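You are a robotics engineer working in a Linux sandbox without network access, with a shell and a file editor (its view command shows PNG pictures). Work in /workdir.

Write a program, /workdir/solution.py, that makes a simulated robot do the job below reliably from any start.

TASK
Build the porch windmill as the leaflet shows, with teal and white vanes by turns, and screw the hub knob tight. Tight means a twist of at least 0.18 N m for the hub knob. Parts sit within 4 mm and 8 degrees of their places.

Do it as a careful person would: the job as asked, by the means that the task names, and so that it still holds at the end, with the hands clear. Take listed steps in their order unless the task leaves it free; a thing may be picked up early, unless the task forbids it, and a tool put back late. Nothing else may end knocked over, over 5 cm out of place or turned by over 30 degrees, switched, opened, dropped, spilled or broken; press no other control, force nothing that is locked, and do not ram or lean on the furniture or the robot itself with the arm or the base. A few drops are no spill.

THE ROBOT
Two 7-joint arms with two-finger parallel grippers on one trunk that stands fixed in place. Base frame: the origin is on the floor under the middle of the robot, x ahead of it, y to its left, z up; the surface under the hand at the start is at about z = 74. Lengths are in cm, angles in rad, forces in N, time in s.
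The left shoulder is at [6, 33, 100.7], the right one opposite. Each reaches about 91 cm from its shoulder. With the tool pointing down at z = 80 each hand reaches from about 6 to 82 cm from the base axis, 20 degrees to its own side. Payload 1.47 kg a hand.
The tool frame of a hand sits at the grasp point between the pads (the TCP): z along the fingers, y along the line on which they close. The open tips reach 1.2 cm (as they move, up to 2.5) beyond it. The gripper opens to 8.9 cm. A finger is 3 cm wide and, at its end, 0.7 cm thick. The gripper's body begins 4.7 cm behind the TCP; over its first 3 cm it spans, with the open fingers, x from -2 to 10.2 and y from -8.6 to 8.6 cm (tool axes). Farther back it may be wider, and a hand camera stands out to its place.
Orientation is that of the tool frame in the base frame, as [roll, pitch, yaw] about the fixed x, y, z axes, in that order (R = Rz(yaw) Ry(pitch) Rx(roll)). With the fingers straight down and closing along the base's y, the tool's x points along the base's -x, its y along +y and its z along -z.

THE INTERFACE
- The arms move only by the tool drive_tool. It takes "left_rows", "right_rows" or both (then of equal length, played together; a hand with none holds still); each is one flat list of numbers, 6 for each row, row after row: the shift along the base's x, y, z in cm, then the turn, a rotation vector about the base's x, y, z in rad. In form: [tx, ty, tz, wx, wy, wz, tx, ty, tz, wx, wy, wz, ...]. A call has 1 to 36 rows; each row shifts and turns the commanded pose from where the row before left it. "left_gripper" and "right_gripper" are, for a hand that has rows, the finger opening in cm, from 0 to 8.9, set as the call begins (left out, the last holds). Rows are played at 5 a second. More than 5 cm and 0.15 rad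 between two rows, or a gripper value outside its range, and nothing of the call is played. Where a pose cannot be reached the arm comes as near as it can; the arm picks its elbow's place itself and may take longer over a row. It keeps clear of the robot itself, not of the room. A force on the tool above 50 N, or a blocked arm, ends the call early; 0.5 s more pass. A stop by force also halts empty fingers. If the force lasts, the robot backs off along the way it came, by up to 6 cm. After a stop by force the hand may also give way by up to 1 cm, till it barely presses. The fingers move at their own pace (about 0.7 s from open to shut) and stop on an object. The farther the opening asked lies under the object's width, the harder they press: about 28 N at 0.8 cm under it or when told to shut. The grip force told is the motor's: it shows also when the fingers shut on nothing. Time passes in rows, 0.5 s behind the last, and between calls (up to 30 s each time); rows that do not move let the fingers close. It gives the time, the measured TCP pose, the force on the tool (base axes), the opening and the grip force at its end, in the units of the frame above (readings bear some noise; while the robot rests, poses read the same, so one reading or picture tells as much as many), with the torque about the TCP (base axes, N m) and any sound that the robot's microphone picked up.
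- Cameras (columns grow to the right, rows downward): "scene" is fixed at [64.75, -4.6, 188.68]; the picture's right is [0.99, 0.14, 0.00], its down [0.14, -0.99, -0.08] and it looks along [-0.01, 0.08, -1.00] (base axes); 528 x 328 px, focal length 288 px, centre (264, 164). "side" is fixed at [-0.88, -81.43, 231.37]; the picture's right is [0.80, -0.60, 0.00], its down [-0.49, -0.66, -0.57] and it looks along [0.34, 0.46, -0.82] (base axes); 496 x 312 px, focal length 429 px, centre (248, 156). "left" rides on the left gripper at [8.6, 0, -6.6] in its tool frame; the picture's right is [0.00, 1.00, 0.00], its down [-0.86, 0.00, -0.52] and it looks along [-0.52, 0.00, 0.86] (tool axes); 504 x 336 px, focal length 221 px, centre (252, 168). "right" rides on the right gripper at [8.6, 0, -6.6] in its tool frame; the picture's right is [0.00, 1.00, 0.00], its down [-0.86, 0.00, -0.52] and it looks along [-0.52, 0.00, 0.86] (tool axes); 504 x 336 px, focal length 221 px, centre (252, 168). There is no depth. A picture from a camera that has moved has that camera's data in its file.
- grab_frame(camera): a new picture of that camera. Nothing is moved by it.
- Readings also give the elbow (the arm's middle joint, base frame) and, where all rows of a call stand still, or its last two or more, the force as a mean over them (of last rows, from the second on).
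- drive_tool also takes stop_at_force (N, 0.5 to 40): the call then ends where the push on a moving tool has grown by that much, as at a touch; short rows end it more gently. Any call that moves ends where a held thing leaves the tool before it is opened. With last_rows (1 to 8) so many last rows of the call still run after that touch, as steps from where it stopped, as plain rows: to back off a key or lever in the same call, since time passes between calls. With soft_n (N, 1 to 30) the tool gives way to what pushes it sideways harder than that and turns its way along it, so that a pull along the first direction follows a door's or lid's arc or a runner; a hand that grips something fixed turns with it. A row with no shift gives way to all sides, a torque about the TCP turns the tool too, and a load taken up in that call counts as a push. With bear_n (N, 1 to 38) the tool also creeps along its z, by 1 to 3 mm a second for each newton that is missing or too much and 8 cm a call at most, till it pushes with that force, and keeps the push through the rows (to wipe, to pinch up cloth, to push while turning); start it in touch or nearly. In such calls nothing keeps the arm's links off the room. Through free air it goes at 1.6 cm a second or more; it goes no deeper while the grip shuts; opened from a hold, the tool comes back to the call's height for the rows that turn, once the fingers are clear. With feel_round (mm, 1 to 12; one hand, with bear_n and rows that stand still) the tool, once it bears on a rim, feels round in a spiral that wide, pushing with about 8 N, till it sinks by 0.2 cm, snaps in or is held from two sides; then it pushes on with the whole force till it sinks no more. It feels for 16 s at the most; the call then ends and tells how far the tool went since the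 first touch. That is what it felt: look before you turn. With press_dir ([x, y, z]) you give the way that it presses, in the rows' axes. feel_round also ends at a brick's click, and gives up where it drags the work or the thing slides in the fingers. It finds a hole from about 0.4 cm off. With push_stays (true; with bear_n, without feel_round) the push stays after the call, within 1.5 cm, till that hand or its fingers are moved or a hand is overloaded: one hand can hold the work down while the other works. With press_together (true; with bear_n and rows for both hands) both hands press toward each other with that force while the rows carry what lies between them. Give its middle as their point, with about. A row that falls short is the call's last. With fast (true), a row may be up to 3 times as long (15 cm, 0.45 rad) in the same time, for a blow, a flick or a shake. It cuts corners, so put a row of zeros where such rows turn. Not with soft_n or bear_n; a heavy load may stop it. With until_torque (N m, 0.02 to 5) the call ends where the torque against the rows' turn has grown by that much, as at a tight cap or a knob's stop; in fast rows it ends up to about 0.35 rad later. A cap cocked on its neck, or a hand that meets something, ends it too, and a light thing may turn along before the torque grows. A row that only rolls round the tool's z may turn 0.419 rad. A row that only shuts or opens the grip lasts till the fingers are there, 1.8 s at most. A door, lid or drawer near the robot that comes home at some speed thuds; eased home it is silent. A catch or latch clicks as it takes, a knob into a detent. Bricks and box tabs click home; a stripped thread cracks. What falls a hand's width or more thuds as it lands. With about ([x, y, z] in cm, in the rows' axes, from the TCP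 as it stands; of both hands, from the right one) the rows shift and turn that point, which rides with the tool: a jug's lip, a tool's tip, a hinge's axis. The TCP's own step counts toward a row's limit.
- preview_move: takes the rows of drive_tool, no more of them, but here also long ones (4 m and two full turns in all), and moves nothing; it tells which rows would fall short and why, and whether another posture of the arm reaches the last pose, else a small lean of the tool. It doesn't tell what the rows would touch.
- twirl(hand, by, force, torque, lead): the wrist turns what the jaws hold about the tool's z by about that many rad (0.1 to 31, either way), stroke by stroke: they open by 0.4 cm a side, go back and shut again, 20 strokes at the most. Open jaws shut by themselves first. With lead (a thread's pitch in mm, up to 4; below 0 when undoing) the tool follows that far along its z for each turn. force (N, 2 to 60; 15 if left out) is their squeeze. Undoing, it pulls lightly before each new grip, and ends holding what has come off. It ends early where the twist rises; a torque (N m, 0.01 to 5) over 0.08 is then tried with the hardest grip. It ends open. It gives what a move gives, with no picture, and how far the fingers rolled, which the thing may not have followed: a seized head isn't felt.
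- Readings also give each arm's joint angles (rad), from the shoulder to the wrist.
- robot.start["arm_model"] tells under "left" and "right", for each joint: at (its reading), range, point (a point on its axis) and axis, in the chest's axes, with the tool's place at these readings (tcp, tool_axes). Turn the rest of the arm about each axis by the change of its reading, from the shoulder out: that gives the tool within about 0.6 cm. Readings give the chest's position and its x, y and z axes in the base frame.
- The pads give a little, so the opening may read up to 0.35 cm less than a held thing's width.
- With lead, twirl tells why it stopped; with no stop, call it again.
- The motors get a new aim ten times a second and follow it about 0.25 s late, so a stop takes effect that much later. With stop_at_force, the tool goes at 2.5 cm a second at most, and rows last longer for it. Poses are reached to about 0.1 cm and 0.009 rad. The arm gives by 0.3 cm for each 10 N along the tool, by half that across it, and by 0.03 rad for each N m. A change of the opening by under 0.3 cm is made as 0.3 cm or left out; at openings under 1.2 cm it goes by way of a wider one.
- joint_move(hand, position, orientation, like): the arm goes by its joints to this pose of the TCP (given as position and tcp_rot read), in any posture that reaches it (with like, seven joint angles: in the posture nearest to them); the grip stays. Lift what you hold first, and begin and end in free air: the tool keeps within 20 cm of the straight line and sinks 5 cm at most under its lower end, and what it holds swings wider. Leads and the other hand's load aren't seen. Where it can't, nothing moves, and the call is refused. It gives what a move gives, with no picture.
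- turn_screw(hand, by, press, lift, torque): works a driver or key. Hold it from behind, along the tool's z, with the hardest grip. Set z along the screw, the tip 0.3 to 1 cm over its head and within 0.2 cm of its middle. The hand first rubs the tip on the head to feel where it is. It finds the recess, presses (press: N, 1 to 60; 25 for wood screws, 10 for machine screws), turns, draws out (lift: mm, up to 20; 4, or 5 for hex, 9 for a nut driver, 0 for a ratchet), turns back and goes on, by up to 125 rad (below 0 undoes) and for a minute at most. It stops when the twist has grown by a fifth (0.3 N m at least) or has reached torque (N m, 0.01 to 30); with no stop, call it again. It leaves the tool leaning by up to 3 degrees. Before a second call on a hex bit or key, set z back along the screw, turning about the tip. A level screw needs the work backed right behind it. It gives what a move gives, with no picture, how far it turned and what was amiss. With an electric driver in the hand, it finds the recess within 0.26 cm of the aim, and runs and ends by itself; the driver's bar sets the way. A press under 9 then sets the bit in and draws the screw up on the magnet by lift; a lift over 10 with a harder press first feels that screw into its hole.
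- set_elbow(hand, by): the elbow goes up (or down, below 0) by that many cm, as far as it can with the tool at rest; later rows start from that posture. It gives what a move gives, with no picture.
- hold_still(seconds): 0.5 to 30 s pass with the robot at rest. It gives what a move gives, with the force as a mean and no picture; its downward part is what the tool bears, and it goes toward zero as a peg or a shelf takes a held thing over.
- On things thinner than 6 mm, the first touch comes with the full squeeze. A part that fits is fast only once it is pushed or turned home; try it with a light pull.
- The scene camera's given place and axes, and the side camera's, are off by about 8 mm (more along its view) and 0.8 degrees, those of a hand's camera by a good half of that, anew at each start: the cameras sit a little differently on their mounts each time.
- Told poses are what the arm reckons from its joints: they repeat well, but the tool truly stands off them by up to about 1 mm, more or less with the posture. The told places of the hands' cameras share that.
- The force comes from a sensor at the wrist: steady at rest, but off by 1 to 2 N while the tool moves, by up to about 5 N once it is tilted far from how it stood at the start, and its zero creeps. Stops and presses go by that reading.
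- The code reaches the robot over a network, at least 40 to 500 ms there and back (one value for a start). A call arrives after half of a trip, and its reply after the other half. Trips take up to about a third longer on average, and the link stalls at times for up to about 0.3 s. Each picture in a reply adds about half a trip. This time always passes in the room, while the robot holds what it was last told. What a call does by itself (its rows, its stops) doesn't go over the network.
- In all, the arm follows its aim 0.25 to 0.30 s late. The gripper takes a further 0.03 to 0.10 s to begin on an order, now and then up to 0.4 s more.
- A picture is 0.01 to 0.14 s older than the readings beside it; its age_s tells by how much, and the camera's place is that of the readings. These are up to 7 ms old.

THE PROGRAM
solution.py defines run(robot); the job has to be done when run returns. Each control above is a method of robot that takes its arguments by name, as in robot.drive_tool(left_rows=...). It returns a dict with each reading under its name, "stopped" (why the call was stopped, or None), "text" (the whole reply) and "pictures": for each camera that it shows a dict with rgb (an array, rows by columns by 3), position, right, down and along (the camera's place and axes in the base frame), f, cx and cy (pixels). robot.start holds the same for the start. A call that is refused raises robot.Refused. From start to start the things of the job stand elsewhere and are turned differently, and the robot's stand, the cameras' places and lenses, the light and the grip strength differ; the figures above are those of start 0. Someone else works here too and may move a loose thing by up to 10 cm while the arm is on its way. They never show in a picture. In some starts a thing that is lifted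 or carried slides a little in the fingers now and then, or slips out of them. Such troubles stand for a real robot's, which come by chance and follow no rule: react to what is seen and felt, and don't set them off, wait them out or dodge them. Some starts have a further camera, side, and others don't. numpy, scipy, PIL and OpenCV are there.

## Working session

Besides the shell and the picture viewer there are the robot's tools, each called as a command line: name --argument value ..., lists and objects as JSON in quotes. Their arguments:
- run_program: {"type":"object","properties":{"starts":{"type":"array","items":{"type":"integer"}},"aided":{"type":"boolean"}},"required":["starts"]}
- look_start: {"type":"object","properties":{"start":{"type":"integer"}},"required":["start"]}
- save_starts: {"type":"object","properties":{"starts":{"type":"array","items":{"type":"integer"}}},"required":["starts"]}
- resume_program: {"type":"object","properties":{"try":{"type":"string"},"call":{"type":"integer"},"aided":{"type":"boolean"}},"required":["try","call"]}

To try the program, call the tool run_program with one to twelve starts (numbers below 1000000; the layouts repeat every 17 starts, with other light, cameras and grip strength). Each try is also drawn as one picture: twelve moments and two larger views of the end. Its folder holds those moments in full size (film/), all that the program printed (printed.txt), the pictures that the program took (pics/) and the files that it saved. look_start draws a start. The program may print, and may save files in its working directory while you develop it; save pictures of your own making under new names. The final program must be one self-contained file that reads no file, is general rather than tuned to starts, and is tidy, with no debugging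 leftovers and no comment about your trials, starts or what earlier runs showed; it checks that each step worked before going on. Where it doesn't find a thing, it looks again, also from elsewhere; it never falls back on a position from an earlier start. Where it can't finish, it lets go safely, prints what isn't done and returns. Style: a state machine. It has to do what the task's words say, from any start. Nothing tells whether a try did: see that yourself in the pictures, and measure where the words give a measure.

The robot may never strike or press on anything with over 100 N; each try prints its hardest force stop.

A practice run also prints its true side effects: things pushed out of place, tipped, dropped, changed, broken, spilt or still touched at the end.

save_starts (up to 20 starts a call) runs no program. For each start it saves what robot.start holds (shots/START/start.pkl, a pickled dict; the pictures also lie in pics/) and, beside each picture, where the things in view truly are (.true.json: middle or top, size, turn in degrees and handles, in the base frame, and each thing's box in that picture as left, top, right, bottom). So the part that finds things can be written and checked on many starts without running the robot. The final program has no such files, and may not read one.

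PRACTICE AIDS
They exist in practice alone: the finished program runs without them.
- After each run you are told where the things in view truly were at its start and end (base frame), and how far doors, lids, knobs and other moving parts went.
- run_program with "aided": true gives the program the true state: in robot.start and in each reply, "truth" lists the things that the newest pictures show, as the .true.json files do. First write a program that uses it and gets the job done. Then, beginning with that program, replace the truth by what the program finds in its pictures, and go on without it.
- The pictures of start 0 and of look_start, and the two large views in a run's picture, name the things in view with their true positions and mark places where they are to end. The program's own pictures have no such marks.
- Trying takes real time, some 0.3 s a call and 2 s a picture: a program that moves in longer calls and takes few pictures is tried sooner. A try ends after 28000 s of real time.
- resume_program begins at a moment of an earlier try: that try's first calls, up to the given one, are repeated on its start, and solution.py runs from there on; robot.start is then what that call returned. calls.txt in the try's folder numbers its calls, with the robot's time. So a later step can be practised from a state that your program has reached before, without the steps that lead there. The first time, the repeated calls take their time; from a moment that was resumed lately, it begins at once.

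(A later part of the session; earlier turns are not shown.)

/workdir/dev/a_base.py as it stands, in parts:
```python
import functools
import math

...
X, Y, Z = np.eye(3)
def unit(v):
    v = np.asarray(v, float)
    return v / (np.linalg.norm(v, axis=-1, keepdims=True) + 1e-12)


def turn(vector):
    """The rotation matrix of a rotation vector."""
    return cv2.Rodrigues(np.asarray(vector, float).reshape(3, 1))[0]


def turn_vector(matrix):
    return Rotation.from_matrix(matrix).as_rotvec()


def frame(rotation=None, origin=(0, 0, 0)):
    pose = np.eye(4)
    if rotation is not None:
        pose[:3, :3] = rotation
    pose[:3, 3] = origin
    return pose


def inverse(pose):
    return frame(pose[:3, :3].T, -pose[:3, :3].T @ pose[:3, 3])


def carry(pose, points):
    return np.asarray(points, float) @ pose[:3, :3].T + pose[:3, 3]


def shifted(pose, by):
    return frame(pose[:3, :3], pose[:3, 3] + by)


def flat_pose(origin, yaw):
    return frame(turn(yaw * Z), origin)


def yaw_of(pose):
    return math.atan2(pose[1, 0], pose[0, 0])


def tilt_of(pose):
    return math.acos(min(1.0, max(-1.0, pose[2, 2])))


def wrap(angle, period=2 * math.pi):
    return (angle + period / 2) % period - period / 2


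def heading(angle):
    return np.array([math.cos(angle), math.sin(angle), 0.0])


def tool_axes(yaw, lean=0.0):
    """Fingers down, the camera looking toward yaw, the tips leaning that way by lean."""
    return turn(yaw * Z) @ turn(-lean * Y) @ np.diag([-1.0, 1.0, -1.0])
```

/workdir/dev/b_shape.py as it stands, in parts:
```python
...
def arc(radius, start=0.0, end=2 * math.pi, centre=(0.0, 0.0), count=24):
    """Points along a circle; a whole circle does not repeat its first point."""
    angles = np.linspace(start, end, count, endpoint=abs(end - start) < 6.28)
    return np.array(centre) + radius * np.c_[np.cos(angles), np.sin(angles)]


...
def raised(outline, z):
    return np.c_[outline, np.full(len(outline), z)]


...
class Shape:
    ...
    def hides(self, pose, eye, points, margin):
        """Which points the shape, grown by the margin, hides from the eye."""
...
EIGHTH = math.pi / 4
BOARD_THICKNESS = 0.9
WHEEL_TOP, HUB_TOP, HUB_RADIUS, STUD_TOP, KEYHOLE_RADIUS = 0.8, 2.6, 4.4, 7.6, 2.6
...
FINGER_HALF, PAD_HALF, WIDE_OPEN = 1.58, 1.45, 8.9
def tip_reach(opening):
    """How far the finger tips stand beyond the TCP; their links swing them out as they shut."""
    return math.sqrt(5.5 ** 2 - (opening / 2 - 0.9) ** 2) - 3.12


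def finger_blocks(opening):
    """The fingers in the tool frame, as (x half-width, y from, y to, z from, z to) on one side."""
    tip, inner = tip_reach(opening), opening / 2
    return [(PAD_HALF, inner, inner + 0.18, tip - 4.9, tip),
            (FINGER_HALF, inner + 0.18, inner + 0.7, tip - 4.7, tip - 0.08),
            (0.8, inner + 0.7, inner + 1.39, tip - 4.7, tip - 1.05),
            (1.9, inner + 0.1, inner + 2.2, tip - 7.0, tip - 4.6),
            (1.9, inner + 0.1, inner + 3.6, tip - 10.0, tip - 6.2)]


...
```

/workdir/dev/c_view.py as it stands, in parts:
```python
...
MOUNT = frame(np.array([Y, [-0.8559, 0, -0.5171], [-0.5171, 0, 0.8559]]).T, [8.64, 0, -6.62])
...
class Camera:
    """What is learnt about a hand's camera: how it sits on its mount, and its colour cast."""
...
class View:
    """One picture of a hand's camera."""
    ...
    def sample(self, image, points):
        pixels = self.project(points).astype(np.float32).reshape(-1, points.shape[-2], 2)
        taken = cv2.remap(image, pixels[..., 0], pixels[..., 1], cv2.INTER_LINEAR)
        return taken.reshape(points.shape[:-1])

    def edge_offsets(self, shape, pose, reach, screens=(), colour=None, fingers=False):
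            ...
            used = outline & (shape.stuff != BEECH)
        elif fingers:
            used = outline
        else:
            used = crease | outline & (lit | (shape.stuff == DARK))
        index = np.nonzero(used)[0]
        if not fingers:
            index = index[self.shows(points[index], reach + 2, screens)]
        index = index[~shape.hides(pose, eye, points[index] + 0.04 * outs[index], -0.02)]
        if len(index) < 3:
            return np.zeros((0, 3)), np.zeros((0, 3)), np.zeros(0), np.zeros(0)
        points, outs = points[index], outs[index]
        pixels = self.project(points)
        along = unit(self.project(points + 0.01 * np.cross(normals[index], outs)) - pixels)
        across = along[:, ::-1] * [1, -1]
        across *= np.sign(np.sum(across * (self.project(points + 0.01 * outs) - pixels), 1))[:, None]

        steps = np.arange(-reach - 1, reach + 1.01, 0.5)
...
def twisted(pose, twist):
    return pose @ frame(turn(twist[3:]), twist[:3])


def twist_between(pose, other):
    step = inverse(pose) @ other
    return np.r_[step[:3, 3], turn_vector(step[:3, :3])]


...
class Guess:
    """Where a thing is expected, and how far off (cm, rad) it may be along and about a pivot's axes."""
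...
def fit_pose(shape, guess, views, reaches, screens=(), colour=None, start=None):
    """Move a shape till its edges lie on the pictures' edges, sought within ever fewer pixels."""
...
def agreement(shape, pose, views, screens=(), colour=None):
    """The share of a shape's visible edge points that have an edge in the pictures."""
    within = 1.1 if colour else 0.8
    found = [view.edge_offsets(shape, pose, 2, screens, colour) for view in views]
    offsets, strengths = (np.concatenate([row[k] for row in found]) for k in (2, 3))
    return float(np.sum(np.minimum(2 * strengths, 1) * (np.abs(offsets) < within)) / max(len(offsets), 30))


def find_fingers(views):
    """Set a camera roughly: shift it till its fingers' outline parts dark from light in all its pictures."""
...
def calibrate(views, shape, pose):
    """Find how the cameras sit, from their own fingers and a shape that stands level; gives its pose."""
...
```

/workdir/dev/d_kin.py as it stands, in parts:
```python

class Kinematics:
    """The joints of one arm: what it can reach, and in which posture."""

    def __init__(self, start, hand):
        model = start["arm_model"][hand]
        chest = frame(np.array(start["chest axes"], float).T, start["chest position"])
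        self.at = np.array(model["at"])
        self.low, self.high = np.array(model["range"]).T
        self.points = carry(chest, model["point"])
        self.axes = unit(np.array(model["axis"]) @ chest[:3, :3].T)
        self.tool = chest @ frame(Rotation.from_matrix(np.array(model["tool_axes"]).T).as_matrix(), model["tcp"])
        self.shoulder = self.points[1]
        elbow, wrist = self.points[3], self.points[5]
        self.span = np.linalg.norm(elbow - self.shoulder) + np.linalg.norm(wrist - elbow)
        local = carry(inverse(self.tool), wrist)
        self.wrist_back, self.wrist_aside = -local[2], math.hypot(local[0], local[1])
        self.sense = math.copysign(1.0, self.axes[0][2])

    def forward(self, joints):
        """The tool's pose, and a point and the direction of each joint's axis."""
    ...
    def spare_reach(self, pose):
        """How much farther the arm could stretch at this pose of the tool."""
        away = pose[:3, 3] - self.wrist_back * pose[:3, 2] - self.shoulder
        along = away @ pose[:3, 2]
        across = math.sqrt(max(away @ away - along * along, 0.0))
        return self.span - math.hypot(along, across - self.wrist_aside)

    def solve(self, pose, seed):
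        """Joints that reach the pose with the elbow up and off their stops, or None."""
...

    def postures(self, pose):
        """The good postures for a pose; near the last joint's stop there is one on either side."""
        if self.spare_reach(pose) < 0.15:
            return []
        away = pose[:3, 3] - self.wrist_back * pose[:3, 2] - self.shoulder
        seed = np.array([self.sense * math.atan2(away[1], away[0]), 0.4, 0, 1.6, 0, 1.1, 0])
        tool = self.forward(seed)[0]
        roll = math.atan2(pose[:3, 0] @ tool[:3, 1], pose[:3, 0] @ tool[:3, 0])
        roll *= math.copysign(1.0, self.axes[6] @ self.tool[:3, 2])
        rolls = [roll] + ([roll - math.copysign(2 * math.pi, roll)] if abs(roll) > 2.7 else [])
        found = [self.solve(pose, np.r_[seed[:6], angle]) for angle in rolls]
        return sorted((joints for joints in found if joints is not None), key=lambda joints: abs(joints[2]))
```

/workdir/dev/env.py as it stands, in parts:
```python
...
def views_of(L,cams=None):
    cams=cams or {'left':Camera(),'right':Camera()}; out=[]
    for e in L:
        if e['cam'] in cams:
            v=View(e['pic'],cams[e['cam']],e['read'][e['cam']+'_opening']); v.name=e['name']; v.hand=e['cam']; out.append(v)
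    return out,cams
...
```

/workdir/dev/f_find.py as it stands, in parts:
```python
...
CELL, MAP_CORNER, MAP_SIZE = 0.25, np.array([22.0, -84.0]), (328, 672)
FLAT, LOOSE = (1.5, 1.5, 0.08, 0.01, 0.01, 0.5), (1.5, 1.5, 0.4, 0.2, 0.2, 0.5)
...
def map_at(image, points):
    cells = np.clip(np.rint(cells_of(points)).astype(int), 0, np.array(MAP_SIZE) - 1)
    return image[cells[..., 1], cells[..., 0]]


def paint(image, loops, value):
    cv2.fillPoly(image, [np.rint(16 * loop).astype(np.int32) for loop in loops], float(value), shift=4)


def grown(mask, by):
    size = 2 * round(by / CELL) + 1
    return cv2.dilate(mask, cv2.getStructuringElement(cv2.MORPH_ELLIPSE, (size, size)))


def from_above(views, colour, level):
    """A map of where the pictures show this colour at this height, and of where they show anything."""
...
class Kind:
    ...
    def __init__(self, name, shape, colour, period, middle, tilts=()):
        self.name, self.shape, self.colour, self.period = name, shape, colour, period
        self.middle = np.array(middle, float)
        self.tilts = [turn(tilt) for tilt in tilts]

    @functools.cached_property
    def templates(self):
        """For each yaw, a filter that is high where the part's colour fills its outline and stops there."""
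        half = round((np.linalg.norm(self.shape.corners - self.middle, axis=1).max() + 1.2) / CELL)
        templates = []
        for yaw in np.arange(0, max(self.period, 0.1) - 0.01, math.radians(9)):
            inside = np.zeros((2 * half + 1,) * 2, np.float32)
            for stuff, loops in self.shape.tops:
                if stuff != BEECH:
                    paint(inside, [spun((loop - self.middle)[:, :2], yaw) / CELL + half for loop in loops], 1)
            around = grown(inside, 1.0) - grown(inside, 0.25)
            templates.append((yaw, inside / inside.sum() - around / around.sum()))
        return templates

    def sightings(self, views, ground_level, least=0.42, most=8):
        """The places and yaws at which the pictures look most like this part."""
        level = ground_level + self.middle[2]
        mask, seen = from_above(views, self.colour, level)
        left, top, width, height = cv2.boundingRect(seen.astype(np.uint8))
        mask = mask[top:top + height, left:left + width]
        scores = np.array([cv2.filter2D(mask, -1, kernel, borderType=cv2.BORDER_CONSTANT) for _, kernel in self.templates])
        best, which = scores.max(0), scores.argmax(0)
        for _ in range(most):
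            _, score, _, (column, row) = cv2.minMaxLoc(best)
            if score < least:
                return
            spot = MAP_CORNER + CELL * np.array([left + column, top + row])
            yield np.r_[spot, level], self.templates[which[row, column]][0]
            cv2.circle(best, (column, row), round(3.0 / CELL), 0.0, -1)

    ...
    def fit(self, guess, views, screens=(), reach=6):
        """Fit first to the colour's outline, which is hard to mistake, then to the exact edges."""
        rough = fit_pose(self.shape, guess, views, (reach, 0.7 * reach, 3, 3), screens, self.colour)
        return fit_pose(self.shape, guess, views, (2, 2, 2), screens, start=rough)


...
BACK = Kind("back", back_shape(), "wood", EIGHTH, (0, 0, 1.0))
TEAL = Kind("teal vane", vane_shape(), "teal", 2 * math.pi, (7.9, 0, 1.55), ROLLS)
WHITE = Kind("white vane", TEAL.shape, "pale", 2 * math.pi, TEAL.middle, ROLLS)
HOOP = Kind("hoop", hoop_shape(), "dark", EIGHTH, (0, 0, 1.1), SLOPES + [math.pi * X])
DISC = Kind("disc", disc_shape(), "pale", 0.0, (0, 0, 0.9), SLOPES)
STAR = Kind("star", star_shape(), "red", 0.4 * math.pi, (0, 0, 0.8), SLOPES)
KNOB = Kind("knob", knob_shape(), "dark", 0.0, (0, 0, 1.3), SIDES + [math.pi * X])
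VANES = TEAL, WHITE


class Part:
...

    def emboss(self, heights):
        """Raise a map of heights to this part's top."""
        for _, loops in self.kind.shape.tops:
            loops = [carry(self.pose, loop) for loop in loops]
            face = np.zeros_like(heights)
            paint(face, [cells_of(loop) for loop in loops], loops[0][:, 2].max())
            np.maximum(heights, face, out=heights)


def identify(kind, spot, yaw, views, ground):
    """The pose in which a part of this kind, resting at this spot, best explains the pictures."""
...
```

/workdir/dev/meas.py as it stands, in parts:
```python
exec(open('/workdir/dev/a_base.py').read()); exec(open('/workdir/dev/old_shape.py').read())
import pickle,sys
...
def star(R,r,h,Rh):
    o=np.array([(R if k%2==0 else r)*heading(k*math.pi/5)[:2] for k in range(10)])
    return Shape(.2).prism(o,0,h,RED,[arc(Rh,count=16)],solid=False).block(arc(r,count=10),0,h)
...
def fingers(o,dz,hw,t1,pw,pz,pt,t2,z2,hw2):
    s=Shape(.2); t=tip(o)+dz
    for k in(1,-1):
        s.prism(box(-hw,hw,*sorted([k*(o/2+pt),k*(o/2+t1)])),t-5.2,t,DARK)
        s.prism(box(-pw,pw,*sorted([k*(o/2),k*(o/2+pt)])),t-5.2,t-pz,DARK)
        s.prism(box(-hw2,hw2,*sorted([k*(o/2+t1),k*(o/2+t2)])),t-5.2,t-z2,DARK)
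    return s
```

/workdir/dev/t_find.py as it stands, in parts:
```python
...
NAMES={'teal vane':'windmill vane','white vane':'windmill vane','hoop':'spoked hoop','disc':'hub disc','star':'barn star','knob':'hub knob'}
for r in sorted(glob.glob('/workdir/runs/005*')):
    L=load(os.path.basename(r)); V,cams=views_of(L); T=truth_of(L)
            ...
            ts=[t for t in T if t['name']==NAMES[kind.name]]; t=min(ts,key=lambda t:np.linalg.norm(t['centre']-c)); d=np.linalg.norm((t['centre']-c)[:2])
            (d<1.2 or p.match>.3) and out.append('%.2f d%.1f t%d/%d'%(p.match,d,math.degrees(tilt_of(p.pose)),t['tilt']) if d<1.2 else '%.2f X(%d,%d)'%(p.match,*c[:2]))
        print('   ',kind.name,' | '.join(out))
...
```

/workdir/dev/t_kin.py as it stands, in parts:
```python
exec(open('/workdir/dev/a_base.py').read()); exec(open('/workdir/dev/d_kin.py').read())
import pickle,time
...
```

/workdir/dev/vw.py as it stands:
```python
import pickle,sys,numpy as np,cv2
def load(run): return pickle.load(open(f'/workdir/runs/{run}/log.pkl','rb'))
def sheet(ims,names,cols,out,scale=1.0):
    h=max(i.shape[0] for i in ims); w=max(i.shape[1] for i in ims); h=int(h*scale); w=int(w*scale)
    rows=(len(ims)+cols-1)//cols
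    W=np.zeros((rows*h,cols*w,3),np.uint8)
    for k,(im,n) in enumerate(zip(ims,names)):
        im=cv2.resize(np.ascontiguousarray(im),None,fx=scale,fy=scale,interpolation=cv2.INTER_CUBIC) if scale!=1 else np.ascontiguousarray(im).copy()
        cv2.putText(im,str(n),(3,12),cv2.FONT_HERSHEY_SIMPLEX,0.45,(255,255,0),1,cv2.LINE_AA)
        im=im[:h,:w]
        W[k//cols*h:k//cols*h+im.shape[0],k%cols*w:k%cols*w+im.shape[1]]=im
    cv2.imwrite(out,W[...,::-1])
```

View /workdir/tmp/a.png

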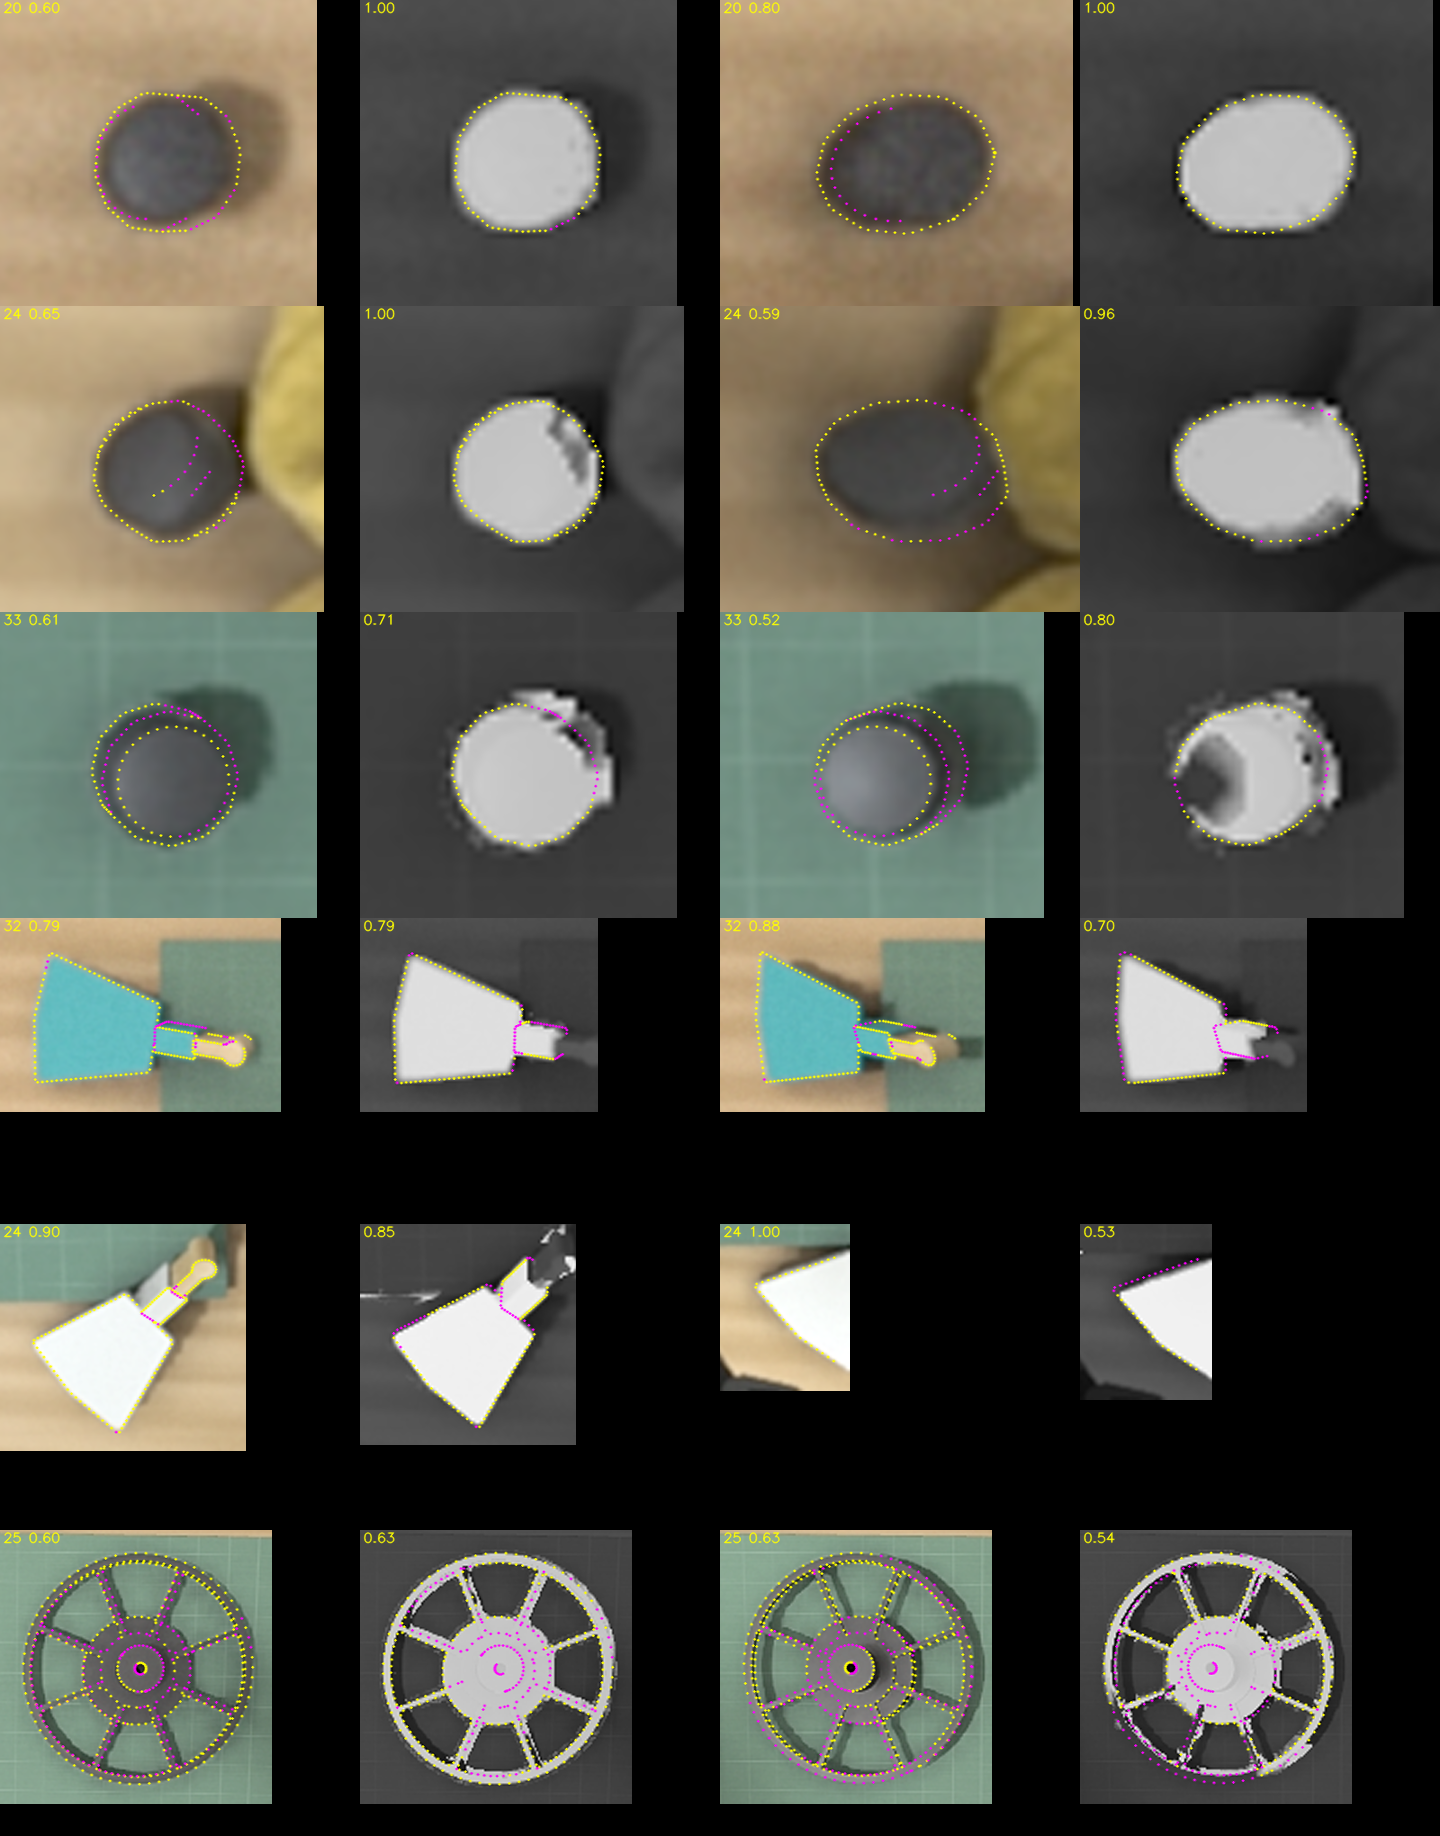

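```bash
cd /workdir && python3 - <<'E'
s=open('dev/c_view.py').read()
s=s.replace('''        index = index[~shape.hides(pose, eye, points[index] + 0.04 * outs[index], -0.02)]
''','''        beyond = points[index] + 0.04 * outs[index]
        if colour:
            beyond = eye + 2 * (beyond + 0.04 * besides[index] - eye)
        index = index[~shape.hides(pose, eye, beyond, -0.02)]
''')
open('dev/c_view.py','w').write(s)
s=open('dev/d_kin.py').read()
s=s.replace("\n\nclass Kinematics","\n\n# ---------------------------------------------------------------- arms and hands\n\nclass Kinematics",1)
open('dev/d_kin.py','w').write(s)
s=open('dev/a_base.py').read()
s=s.replace("import functools\n","import collections\nimport functools\n")
open('dev/a_base.py','w').write(s)
s=open('dev/f_find.py').read()
s=s.replace("yield np.r_[spot, level], self.templates[which[row, column]][0]","self.score = score  # dev\n            yield np.r_[spot, level], self.templates[which[row, column]][0]")
open('dev/f_find.py','w').write(s)
s=open('dev/t_find.py').read()
s=s.replace("'%.2f d%.1f t%d/%d'%(p.match,","'%.2f/%.2f d%.1f t%d/%d'%(kind.score,p.match,").replace("'%.2f X(%d,%d)'%(p.match,","'%.2f/%.2f X(%d,%d)'%(kind.score,p.match,")
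open('dev/t_find.py','w').write(s)
E
python3 dev/t_find.py | grep -v board | tr '\n' ' ' | sed 's/ teal vane/\nteal/g; s/ d0\.[0-9]//g; s/ t[01]\/0//g' | tr -s ' '
cat > dev/t_sink.py <<'E'
exec(open('/workdir/dev/env.py').read())
st=pickle.load(open('/workdir/shots/0/start.pkl','rb')); K=Kinematics(st,'left'); rng=np.random.default_rng(0); out=[]
def rnd():
    while 1:
        p=frame(tool_axes(rng.uniform(-3.14,3.14),rng.choice([0,0,0,.2,-.2,-.54])),[rng.uniform(40,80),rng.uniform(-10,58),90]); q=K.postures(p)
        if q: return p,q[0]
for _ in range(150):
    (a,qa),(b,qb)=rnd(),rnd(); P=np.array([K.forward(qa+(qb-qa)*t)[0] for t in np.linspace(0,1,11)])
    out.append((90-P[:,2,3].min(),P[:,2,3].max()-90,P[:,0,3].max()-max(a[0,3],b[0,3]),np.degrees(np.arccos(-P[:,2,2].max()))))
print(); print(np.percentile(out,[50,90,100],axis=0)); print(K.low,K.high,K.axes[6]@K.tool[:3,2])
E
python3 dev/t_sink.py
```

```text
 
teal 0.91/0.90 | 0.88/0.91 | 0.87/0.86 | 0.87/0.94 white vane 0.89/0.95 | 0.87/0.89 | 0.85/0.87 | 0.76/0.77 | 0.61/0.42 X(83,-8) | 0.60/0.36 X(84,-49) hoop 0.79/0.68 disc 0.84/0.91 t18/19 | 0.66/0.32 X(51,-36) | 0.62/0.30 X(55,31) | 0.51/0.44 X(82,13) star 0.87/0.84 knob 0.81/0.74 5.6 
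teal 0.92/0.90 | 0.91/0.88 | 0.87/0.88 | 0.86/0.93 white vane 0.89/0.96 | 0.87/0.79 t6/9 | 0.87/0.89 | 0.85/0.76 hoop 0.83/0.62 disc 0.94/0.86 | 0.64/0.31 X(56,28) star 0.87/0.76 knob 0.77/0.79 5.1 
teal 0.90/0.93 | 0.90/0.92 | 0.87/0.89 | 0.85/0.91 white vane 0.89/0.93 | 0.87/0.89 | 0.85/0.85 | 0.80/0.83 t16/18 hoop 0.81/0.61 disc 0.94/0.94 | 0.68/0.31 X(42,-44) | 0.65/0.32 X(57,22) | 0.50/0.31 X(82,-65) star 0.85/0.78 t19/20 knob 0.79/0.72 t61/58 4.7 
teal 0.91/0.94 | 0.90/0.93 | 0.87/0.89 | 0.77/0.84 t17/19 white vane 0.87/0.93 | 0.85/0.91 | 0.77/0.77 | 0.74/0.78 t9/10 hoop 0.80/0.66 disc 0.92/0.94 | 0.66/0.31 X(50,-13) | 0.65/0.31 X(58,40) | 0.61/0.34 X(48,-36) | 0.61/0.39 X(85,-5) star 0.84/0.90 knob 0.84/0.76 t4/0 4.9 
teal 0.88/0.90 | 0.88/0.87 | 0.86/0.92 | 0.86/0.96 white vane 0.88/0.93 | 0.85/0.88 | 0.79/0.78 | 0.75/0.77 t34/35 | 0.57/0.30 X(84,-49) hoop 0.81/0.65 disc 0.92/0.95 | 0.65/0.31 X(67,22) | 0.63/0.32 X(56,32) | 0.51/0.45 X(83,-13) star 0.84/0.83 t18/20 knob 0.83/0.68 5.1 
teal 0.89/0.90 | 0.87/0.88 t10/12 | 0.86/0.87 | 0.82/0.87 white vane 0.88/0.93 | 0.87/0.89 | 0.85/0.85 | 0.81/0.77 | 0.61/0.31 X(43,59) hoop 0.82/0.67 disc 0.81/0.87 t13/14 star 0.87/0.86 knob 0.80/0.83 5.3 
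teal 0.90/0.92 | 0.89/0.93 | 0.87/0.86 | 0.81/0.77 t33/35 white vane 0.90/0.87 | 0.88/0.87 | 0.86/0.88 | 0.84/0.79 t2/0 | 0.63/0.44 X(83,-10) hoop 0.80/0.61 disc 0.87/0.91 t13/14 | 0.66/0.31 X(53,-20) star 0.88/0.82 knob 0.83/0.73 5.5 
teal 0.87/0.87 | 0.87/0.96 | 0.87/0.96 | 0.85/0.91 white vane 0.88/0.91 | 0.87/0.90 | 0.86/0.93 | 0.70/0.72 t36/39 hoop 0.81/0.66 disc 0.92/0.92 | 0.63/0.30 X(57,32) | 0.58/0.30 X(84,-17) | 0.49/0.35 X(84,19) star 0.85/0.82 t16/17 knob 0.81/0.66 5.1 
[[ 0.     0.081  0.    11.459]
 [ 0.819  1.567  1.517 30.938]
 [ 2.559  3.791  8.329 30.942]]
[-3.054 -2.025 -3.054 -0.052 -3.054 -1.658 -3.054] [3.054 2.059 3.054 3.159 3.054 3.107 3.054] -0.9999999999990008
```

```bash
cd /workdir && python3 - <<'E'
s=open('dev/d_kin.py').read()
s=s.replace("        self.sense = math.copysign(1.0, self.axes[0][2])\n","        self.sense = math.copysign(1.0, self.axes[0][2])\n        self.roll_sense = math.copysign(1.0, self.axes[6] @ self.tool[:3, 2])\n")
s=s.replace('''        roll = math.atan2(pose[:3, 0] @ tool[:3, 1], pose[:3, 0] @ tool[:3, 0])
        roll *= math.copysign(1.0, self.axes[6] @ self.tool[:3, 2])
''','''        roll = self.roll_sense * math.atan2(pose[:3, 0] @ tool[:3, 1], pose[:3, 0] @ tool[:3, 0])
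''')
open('dev/d_kin.py','w').write(s)
s=open('dev/f_find.py').read()
s=s.replace("self.score = score  # dev\n            yield np.r_[spot, level], self.templates[which[row, column]][0]","yield score, np.r_[spot, level], self.templates[which[row, column]][0]")
s=s.replace("The places and yaws at which the pictures look most like this part.","The likeness, place and yaw of what looks most like this part in the pictures.")
s=s.replace("least=0.42, most=8","least=0.45, most=8")
s=s.replace("VANES = TEAL, WHITE\n","VANES = TEAL, WHITE\nKINDS = *VANES, HOOP, DISC, STAR, KNOB\n")
open('dev/f_find.py','w').write(s)
E
cat > dev/e_hand.py <<'E'


class Setback(Exception):
    """A step did not go as planned; the job is taken up again from a fresh look."""


class Rig:
    """The robot and its newest readings."""

    def __init__(self, robot):
        self.robot, self.readings = robot, robot.start

    def call(self, control, **arguments):
        try:
            self.readings = getattr(self.robot, control)(**arguments)
        except self.robot.Refused as refusal:
            raise Setback(f"{control} was refused: {refusal}") from refusal
        return self.readings["stopped"]


class Hand:
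    """One arm with its gripper and camera. Its aim is the commanded pose, from which rows go on."""

    def __init__(self, rig, name):
        self.rig, self.name = rig, name
        self.kinematics = Kinematics(rig.robot.start, name)
        self.side = math.copysign(1.0, self.kinematics.shoulder[1])
        self.camera = Camera()
        self.aim = self.pose
        self.parked = False

    def reading(self, key):
        return np.array(self.rig.readings[f"{self.name}_{key}"], float)

    @property
    def pose(self):
        return frame(Rotation.from_euler("xyz", self.reading("tcp_rot")).as_matrix(), self.reading("position"))

    @property
    def opening(self):
        return float(self.reading("opening"))

    @property
    def push(self):
        return float(self.reading("ft_force")[2])

    @property
    def twist(self):
        """The torque against a clockwise turn, seen from above."""
        return float(self.reading("wrist_torque")[2])

    @property
    def roll(self):
        """The last joint's angle, counted about the tool's z."""
        return self.kinematics.roll_sense * self.reading("joint angles")[6]

    def reaches(self, *poses):
        return (all(self.kinematics.spare_reach(pose) > 0.4 for pose in poses)
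                and all(self.kinematics.postures(pose) for pose in poses))

    def look(self):
        picture = self.rig.robot.grab_frame(camera=self.name)["pictures"][self.name]
        return View(picture, self.camera, self.opening)

    def follow(self, poses, grip=None, **options):
        """Pass through poses, one a row; gives why the move was stopped, or None."""
        if grip is not None:
            options[f"{self.name}_gripper"] = float(np.clip(grip, 0, WIDE_OPEN))
        for first in range(0, len(poses), 36):
            path = [self.aim, *poses[first:first + 36]]
            rows = [np.r_[b[:3, 3] - a[:3, 3], turn_vector(b[:3, :3] @ a[:3, :3].T)] for a, b in zip(path, path[1:])]
            stopped = self.rig.call("drive_tool", **{f"{self.name}_rows": np.ravel(rows).tolist()}, **options)
            self.aim = self.pose if stopped else path[-1]
            if stopped and "row's line" in stopped:
                way = unit(path[-1][:3, 3] - path[0][:3, 3])
                self.aim = shifted(path[-1], way * (way @ (self.aim[:3, 3] - path[-1][:3, 3])))
            if stopped:
                return stopped
        return None

    def glide(self, goal, step=4.0, rest=0, grip=None, **options):
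        """Go straight to a pose and rest there for some rows; gives why the move was stopped, or None."""
        shift, spin = goal[:3, 3] - self.aim[:3, 3], turn_vector(goal[:3, :3] @ self.aim[:3, :3].T)
        count = max(1, math.ceil(max(np.linalg.norm(shift) / step, np.linalg.norm(spin) / 0.13)))
        poses = [frame(turn(part * spin) @ self.aim[:3, :3], self.aim[:3, 3] + part * shift)
                 for part in np.arange(1, count + 1) / count]
        return self.follow(poses + [goal] * rest, grip, **options)

    def rise(self, by, **options):
        return self.glide(shifted(self.aim, by * Z), **options)

    def revolve(self, centre, angle, step, sink=0.0, **options):
        """Turn about an upright axis through the centre, anticlockwise from above."""
        count = math.ceil(abs(angle) / step)
        turns = [flat_pose(centre - part * sink * Z, part * angle) for part in np.arange(1, count + 1) / count]
        return self.follow([pose @ shifted(self.aim, -centre) for pose in turns], **options)

    def grip(self, opening):
        self.follow([self.aim] * 2, opening)

    def above(self, pose, height):
        """The pose raised to a height, and drawn toward the shoulder if it would be out of reach there."""
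        pose = shifted(pose, max(0.0, height - pose[2, 3]) * Z)
        inward = unit((self.kinematics.shoulder - pose[:3, 3]) * [1, 1, 0])
        for _ in range(60):
            if self.kinematics.spare_reach(pose) < 0.6:
                pose = shifted(pose, 0.25 * inward)
        return pose

    def swing(self, goal, final):
        """Go by the joints to a pose, in the posture from which the final pose is reached."""
        wanted = (self.kinematics.postures(final) or [np.zeros(7)])[0]
        postures = sorted(self.kinematics.postures(goal), key=lambda joints: np.abs(joints - wanted).max())
        like = {"like": postures[0].tolist()} if postures else {}
        stopped = self.rig.call("joint_move", hand=self.name, position=goal[:3, 3].tolist(), **like,
                                orientation=Rotation.from_matrix(goal[:3, :3]).as_euler("xyz").tolist())
        self.aim = self.pose if stopped else goal
        return stopped

    def travel(self, goal, height, grip=None):
        """Up to the height, across and down to the goal, where the hand comes to rest."""
        self.parked = False
        stopped = self.aim[2, 3] < height - 1 and self.glide(self.above(self.aim, height))
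        stopped = stopped or self.swing(self.above(goal, height), goal) or self.glide(goal, 3.0, 2, grip)
        miss = twist_between(goal, self.pose)
        if stopped or np.linalg.norm(miss[:3]) > 0.6 or np.linalg.norm(miss[3:]) > 0.04:
            raise Setback(f"the {self.name} hand did not get to its goal: {stopped or 'it fell short'}")

    def park(self, height):
        if not self.parked:
            self.travel(frame(tool_axes(math.pi), [38, 52 * self.side, height + 8]), height)
            self.parked = True
E
cat > dev/g_table.py <<'E'


class Table:
    """What lies where: the board, the clutter beside it, the windmill so far and the loose parts."""

    def __init__(self, views, back):
        self.back, self.level = back, back[2, 3]
        self.fitted, self.loose = [], []
        green, seen = from_above(views, "green", self.level)
        board = cv2.morphologyEx((green > 0.5).astype(np.uint8), cv2.MORPH_OPEN, np.ones((9, 9)))
        self.ground = np.full(green.shape, self.level - BOARD_THICKNESS, np.float32)
        paint(self.ground, [cv2.boxPoints(cv2.minAreaRect(cv2.findNonZero(board)))], self.level)
        self.update(views)

        bare = (from_above(views, "wood", self.level - BOARD_THICKNESS)[0] > 0.5).astype(np.uint8)
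        bare |= grown((self.heights() > self.level - 0.5).astype(np.uint8), 1.0)
        self.bare = cv2.morphologyEx(bare, cv2.MORPH_CLOSE, np.ones((7, 7)))
        to_bare, to_clutter = distances(self.bare == 0), distances(~seen | (self.bare > 0))
        self.clutter = self.ground + np.where(to_clutter < to_bare, np.minimum(2.5 * to_bare, 27), 0)

    @property
    def built(self):
        """The back and the parts on it, where they stand now."""
        return [Part(BACK, self.back)] + [Part(part.kind, self.back @ part.pose) for part in self.fitted]

    @property
    def screens(self):
        return [part.screen for part in self.built]

    @property
    def safe_height(self):
        return self.level + STUD_TOP + 8.0

    def heights(self, parts=None):
        heights = self.ground.copy()
        for part in self.built + (self.loose if parts is None else parts):
            part.emboss(heights)
        return heights

    def update(self, views):
        """Replace what is known of the loose parts wherever the pictures show the table plainly."""
        def plain(kind, middle, least):
            ring = middle + raised(arc(min(kind.size, 5.0), count=12), 0)
            return any(np.mean(view.sample(view.weights, ring) > least) > 0.8 for view in views)

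        found, heights = [], self.heights([])
        for kind in KINDS:
            for likeness, spot, yaw in kind.sightings(views, self.level):
                if plain(kind, spot, 0.002):
                    part = identify(kind, spot, yaw, views, heights)
                    found += [part] if likeness * part.match > 0.36 else []
        self.loose = [part for part in self.loose if not plain(part.kind, part.middle, 0.05)]
        for part in sorted(found, key=lambda part: -part.match):
            if not any(part.coincides(other) for other in self.loose + self.built):
                self.loose.append(part)

    def find_back(self, view, screens):
        """Measure again where the back stands; tells whether it was seen near its last place."""
        screens = self.screens[1:] + list(screens)
        back = fit_pose(BACK.shape, Guess(self.back, (0.6, 0.6, 0.08, 0.001, 0.001, 0.06)), [view], (7, 5, 3, 2, 2), screens)
        seen = agreement(BACK.shape, back, [view], screens) > 0.45
        note("back", tw(self.back, back), agreement(BACK.shape, back, [view], screens))  # dev
        if seen:
            self.back = flat_pose(back[:3, 3], yaw_of(back))
        return seen

    def seats(self, kind):
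        """The poses on the back in which a part of this kind would be in its place."""
        if kind in VANES:
            keyholes = [flat_pose(KEYHOLE_RADIUS * heading(k * EIGHTH) + WHEEL_TOP * Z, k * EIGHTH)
                        for k in range(VANES.index(kind), 8, 2)]
            return [seat for seat in keyholes if not any(np.allclose(seat, part.pose) for part in self.fitted)]
        return [flat_pose(SEAT_HEIGHTS[kind] * Z, yaw) for yaw in np.arange(0, 6.28, kind.period or EIGHTH / 2)]


def distances(mask):
    """For each cell of a mask, how far off the nearest cell outside it lies."""
    return CELL * cv2.distanceTransform(mask.astype(np.uint8), cv2.DIST_L2, 5)


class Relief:
    """The tops of everything near a place, against which poses of the gripper are tried."""

    def __init__(self, table, heights, centre):
        steps = np.arange(-15, 15.01, CELL)
        grid = np.stack(np.meshgrid(centre[0] + steps, centre[1] + steps), -1).reshape(-1, 2)
        stud = table.back[:3, 3] + raised(arc(0.6, count=8), STUD_TOP)
        on_stud = np.linalg.norm((centre - table.back[:3, 3])[:2]) < 0.8
        self.hard = np.r_[np.c_[grid, map_at(heights, grid)], stud[:0] if on_stud else stud]
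        clutter = np.c_[grid, map_at(table.clutter, grid)]
        self.soft = clutter[clutter[:, 2] > table.level][::3]

    @staticmethod
    def headroom(points, tool, opening, width):
        """How much farther along its z the gripper could go, while it shuts from the opening to the width."""
        x, y, z = carry(inverse(tool), points).T
        tip, side, y = finger_length(width), opening / 2, np.abs(y)
        front = [(-1.7, 1.7, side + 0.8, tip), (-0.9, 0.9, side + 1.5, tip - 1.0), (-2.0, 2.0, side + 2.4, tip - 4.5),
                 (-2.2, 2.2, side + 4.3, -4.6), (-2.2, 10.4, 4.5, -4.6), (-5.0, 5.0, 6.5, -7.7)]
        return min(z[(x > near) & (x < far) & (y < half)].min(initial=99.0) - end for near, far, half, end in front)

    def room(self, tool, opening, width):
        """The headroom over hard things, and how deep the gripper might get into the clutter."""
        return self.headroom(self.hard, tool, opening, width), max(0.0, -self.headroom(self.soft, tool, opening, width))
E
cat > dev/h_plan.py <<'E'


# ---------------------------------------------------------------- planning

Grasp = collections.namedtuple("Grasp", "cost tool width")
Pick = collections.namedtuple("Pick", "cost hand tool width opening")
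APPROACH = 6.0
WOUND_BACK = -2.2


def pinch(grip_frame, width, lean, tips):
    """The tool closing along a frame's y, with the middle of its finger tips at a place in that frame."""
    axes = tool_axes(0.0, lean)
    return grip_frame @ frame(axes, np.array(tips) - finger_length(width) * axes[:, 2])


def vane_grasps(pose):
    """By the shank and high on it, so that the root can enter the hub; less rolled than a rolled vane if need be."""
    roll = math.atan2(pose[2, 1], pose[2, 2])
    roll = wrap(roll, math.pi)
    upright = pose if pose[2, 2] > 0 else pose @ frame(turn(math.pi * X), 1.66 * Z)
    for back in (0.0, 0.33, 0.66, 1.0) if abs(roll) > 0.1 else (0.0,):
        width = 1.27 * math.cos(back * roll) + 1.2 * abs(math.sin(back * roll))
        for lean in np.radians([0, 5, -5, 10, -10, 20, -20, 30, -30]):
            x = 2.55 + 1.3 * min(math.tan(lean), 0.0)
            high = 0.8 + max(math.sin(lean), 0.0) if abs(lean) < 0.2 and not back else 0.8
            for deeper, z in enumerate({False: [high], True: [0.45, 0.7]}[back > 0]):
                z = max(z, 0.2 + FINGER_HALF * abs(math.sin(lean)))
                for side, spin in enumerate((math.pi, 0.0)):
                    grip_frame = upright @ frame(turn(-back * roll * X) @ turn(spin * Z), [x, 0, 0.83])
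                    tool = pinch(grip_frame, width, lean * math.cos(spin), (0, 0, z - 0.83))
                    yield Grasp(6 * abs(lean) + 1.5 * side + 8 * abs(back * roll) + deeper, tool, width)


def rim_grasps(pose, spins, width, low, middle=(0, 0, 0), leans=(0, 7, 14, 21, 28), cost=0.0):
    """Across a flat part, with the lowest corners of the fingers at a height; leaning, close to those corners."""
    for spin in spins:
        for lean in np.radians(sorted({sign * lean for lean in leans for sign in (1, -1)})):
            overlap = np.clip(0.35 / max(abs(math.tan(lean)), 1e-3), 0.75, FINGER_HALF)
            tips = np.sign(lean) * (FINGER_HALF * math.cos(lean) - overlap), 0, low + FINGER_HALF * abs(math.sin(lean))
            grip_frame = pose @ flat_pose((0, 0, 0), spin[0]) @ flat_pose(middle, spin[1])
            yield Grasp(cost + 6 * abs(lean), pinch(grip_frame, width, lean, tips), width)


def knob_grasps(pose):
    """By the head, closing level and square to its axis, and as nearly along that axis as may be."""
    axis = pose[:3, 2] if tilt_of(pose) > 0.2 else Z
    if abs(axis[2]) > 0.95:
        yaws = np.arange(24) * math.pi / 12
    else:
        yaws = math.atan2(axis[1], axis[0]) + np.array([0, math.pi])
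    for yaw in yaws:
        for lean in np.radians([0, 10, -10, 20, -20, 30, -30, 38, -38]):
            for shallow, beyond in enumerate((0.7, 0.45, 0.22)):
                tips = beyond * tool_axes(0.0, lean)[:, 2]
                tool = pinch(flat_pose(carry(pose, KNOB.middle), yaw), 2.64, lean, tips)
                yield Grasp(4 * math.acos(np.clip(-tool[:3, 2] @ axis, -1, 1)) + shallow, tool, 2.64)


def grasps(part):
    if part.kind in VANES:
        return vane_grasps(part.pose)
    if part.kind is KNOB:
        return knob_grasps(part.pose)
    if part.kind is STAR:
        spins = [(k * STAR.period, flip) for k in range(5) for flip in (math.pi / 2, -math.pi / 2)]
        across = [(spin, flip + math.pi / 2) for spin, flip in spins]
        return [*rim_grasps(part.pose, spins, 5.12, 0.2, (0.37, 0, 0), (0, 6)),
                *rim_grasps(part.pose, across, 5.57, 0.2, (0.9, 0, 0), cost=1.5)]
    spins = [(k * math.pi / 12, 0.0) for k in range(24)]
    if part.kind is DISC:
        return rim_grasps(part.pose, spins, 5.8, 0.2)
    return rim_grasps(part.pose, spins, 3.6, 1.42) if tilt_of(part.pose) < 1 else []


def finger_tips(hold, width):
    """Points along the ends of the fingers, in the frame of the part that they hold."""
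    tips = [[x, side * (width / 2 + 0.35), finger_length(width)] for x in np.linspace(-1.6, 1.6, 9) for side in (1, -1)]
    return carry(inverse(hold), tips)


def entry_depth(hold):
    """How deep a vane held this way enters its keyhole before the fingers meet the hub."""
    tips = finger_tips(hold, 1.27)
    return min(1.1, tips[tips[:, 0] < HUB_RADIUS - KEYHOLE_RADIUS + 0.15, 2].min(initial=9.0) - 0.12)


def can_fit(kind, hold, width):
    """Whether a part that is held this way can be put in its place."""
    grasp, tips = inverse(hold), finger_tips(hold, width)
    lean = math.acos(np.clip(-grasp[2, 2], -1, 1))
    if kind in VANES:
        return lean < 0.3 and abs(grasp[2, 1]) < 0.1 and entry_depth(hold) > 0.4 and 1.2 < tips[:, 0].mean() < 3.2
    if kind is KNOB:
        return lean < 0.09 and np.linalg.norm(hold[:2, 3]) < 0.5 and tips[:, 2].min() > 0.25
    return lean < 0.6 and tips[:, 2].min() > (0.03 if kind is STAR else -0.7)


def hovering(kind, seat):
    """A pose straight above the seat and clear of the stud."""
    return shifted(seat, (STUD_TOP + (1.0 if kind in VANES else 0.8) - seat[2, 3]) * Z)


def choose_seat(table, hand, kind, hold, width):
    """The seat that the hand reaches best with a part held this way, or None."""
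    if not can_fit(kind, hold, width):
        return None
    options = []
    for seat in table.seats(kind):
        hover, tool = (table.back @ pose @ inverse(hold) for pose in (hovering(kind, seat), seat))
        if min(hand.kinematics.spare_reach(hover), hand.kinematics.spare_reach(tool)) > 0.5:
            options.append((hand.kinematics.rough_roll(hover), seat, hover, tool))
    wanted = WOUND_BACK if kind is KNOB else hand.roll / 2
    for roll, seat, hover, tool in sorted(options, key=lambda option: abs(option[0] - wanted)):
        if hand.reaches(hover, tool):
            return seat
    return None


def backed_off(tool, by=APPROACH):
    return shifted(tool, -by * tool[:3, 2])


def choose_pick(table, hands, part, avoid=()):
    """The best way to pick a part up; one that leads straight to a seat spares setting it down in between."""
    relief = Relief(table, table.heights([other for other in table.loose if other is not part]), part.middle)
    options = []
    for grasp in grasps(part):
        if grasp.tool[2, 2] > -0.65:
            continue
        for narrow, slack in enumerate((1.6, 0.7)):
            headroom, brush = relief.room(grasp.tool, grasp.width + slack, grasp.width)
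            if headroom > -0.25:
                cost = grasp.cost + narrow + 0.7 * brush + 40 * max(0.0, 0.05 - headroom)
                cost += 4 * sum(np.abs(twist_between(grasp.tool, failed) * [1, 1, 1, 8, 8, 8]).max() < 1 for failed in avoid)
                options += [(cost + 8 * detour, detour, grasp, grasp.width + slack) for detour in (False, True)]
    hands = sorted(hands, key=lambda hand: np.linalg.norm(hand.kinematics.shoulder - part.middle))
    for cost, detour, grasp, opening in sorted(options, key=lambda option: option[0]):
        poses = grasp.tool, backed_off(grasp.tool), shifted(grasp.tool, 3 * Z)
        for hand in hands:
            if all(hand.kinematics.spare_reach(pose) > 0.5 for pose in poses):
                hold = inverse(grasp.tool) @ part.pose
                if (detour or choose_seat(table, hand, part.kind, hold, grasp.width) is not None) and hand.reaches(*poses):
                    return Pick(cost, hand, grasp.tool, grasp.width, opening)
    return None


def righting(kind, hold, width):
    """How to hold the tool so that the part stands as nearly upright as it can, with little way to fall."""
    up = tool_axes(0.0) @ hold[:3, 2]
    axis = unit(np.cross(up, Z)) if up[2] > -0.95 else Y
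    for most in (0.8, 0.65, 0.5, 0.3, 0.0):
        tool = frame(turn(axis * min(math.acos(np.clip(up[2], -1, 1)), most)) @ tool_axes(0.0))
        floor = carry(tool @ hold, kind.shape.corners)[:, 2].min()
        steps = np.arange(-14, 14, CELL)
        plane = raised(np.stack(np.meshgrid(steps, steps), -1).reshape(-1, 2), floor)
        fall = max(0.0, 0.05 - Relief.headroom(plane, tool, width + 1.0, width)) * -tool[2, 2]
        if fall < 0.6:
            break
    middle = carry(tool @ hold, kind.middle)
    return shifted(tool, [-middle[0], -middle[1], fall - floor])


def choose_stage(table, hands, hand, kind, hold, width):
    """Where the tool sets its part down: on a free, flat spot from which the part can be taken to a seat."""
    heights, stance = table.heights(), righting(kind, hold, width)
    levels = table.level, table.level - BOARD_THICKNESS
    free = np.max([distances((np.abs(heights - level) < 0.01) & (table.bare > 0)) for level in levels], 0)
    free[distances(table.ground < table.level - 0.1) > 14] = 0
    spots = MAP_CORNER + 6 * CELL * np.argwhere(free[::6, ::6].T > 3.5)
    remoteness = np.max([np.linalg.norm(spots - each.kinematics.shoulder[:2], axis=1) for each in hands], 0)
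    outline = carry(stance @ hold, kind.shape.edges[::8, 0])
    usable = []
    for spot in spots[np.argsort(np.maximum(remoteness, 58) - 1.5 * np.minimum(map_at(free, spots), kind.size + 3))]:
        relief = None
        for yaw in np.arange(12) * math.pi / 6:
            place = flat_pose([*spot, map_at(table.ground, spot)], yaw)
            tool = place @ stance
            if map_at(free, carry(place, outline)).min() < 1.2 or hand.kinematics.spare_reach(shifted(tool, 5 * Z)) < 0.5:
                continue
            relief = relief or Relief(table, heights, place[:3, 3])
            headroom, brush = relief.room(tool, width + 1.0, width)
            if headroom > -0.1 and brush == 0 and hand.reaches(tool, shifted(tool, 5 * Z)):
                usable.append(tool)
                again = choose_pick(table, hands, Part(kind, tool @ hold))
                if again and again.cost < 6 or tilt_of(tool @ hold) > 0.4:
                    return tool
                if len(usable) == 16:
                    return usable[0]
    return usable[0] if usable else None
E
python3 - <<'E'
s=open('/workdir/dev/d_kin.py').read()
a=s.index("    def postures")
s=s[:a]+'''    def seed(self, pose):
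        """Rough joints for a pose: the arm points toward it and the last joint makes up the turn."""
        away = pose[:3, 3] - self.wrist_back * pose[:3, 2] - self.shoulder
        joints = np.array([self.sense * math.atan2(away[1], away[0]), 0.4, 0, 1.6, 0, 1.1, 0])
        tool = self.forward(joints)[0]
        joints[6] = self.roll_sense * math.atan2(pose[:3, 0] @ tool[:3, 1], pose[:3, 0] @ tool[:3, 0])
        return joints

    def rough_roll(self, pose):
        return self.roll_sense * self.seed(pose)[6]

    def postures(self, pose):
        """The good postures for a pose; near the last joint's stop there is one on either side."""
        if self.spare_reach(pose) < 0.15:
            return []
        *seed, roll = self.seed(pose)
        rolls = [roll] + ([roll - math.copysign(2 * math.pi, roll)] if abs(roll) > 2.7 else [])
        found = [self.solve(pose, np.r_[seed, angle]) for angle in rolls]
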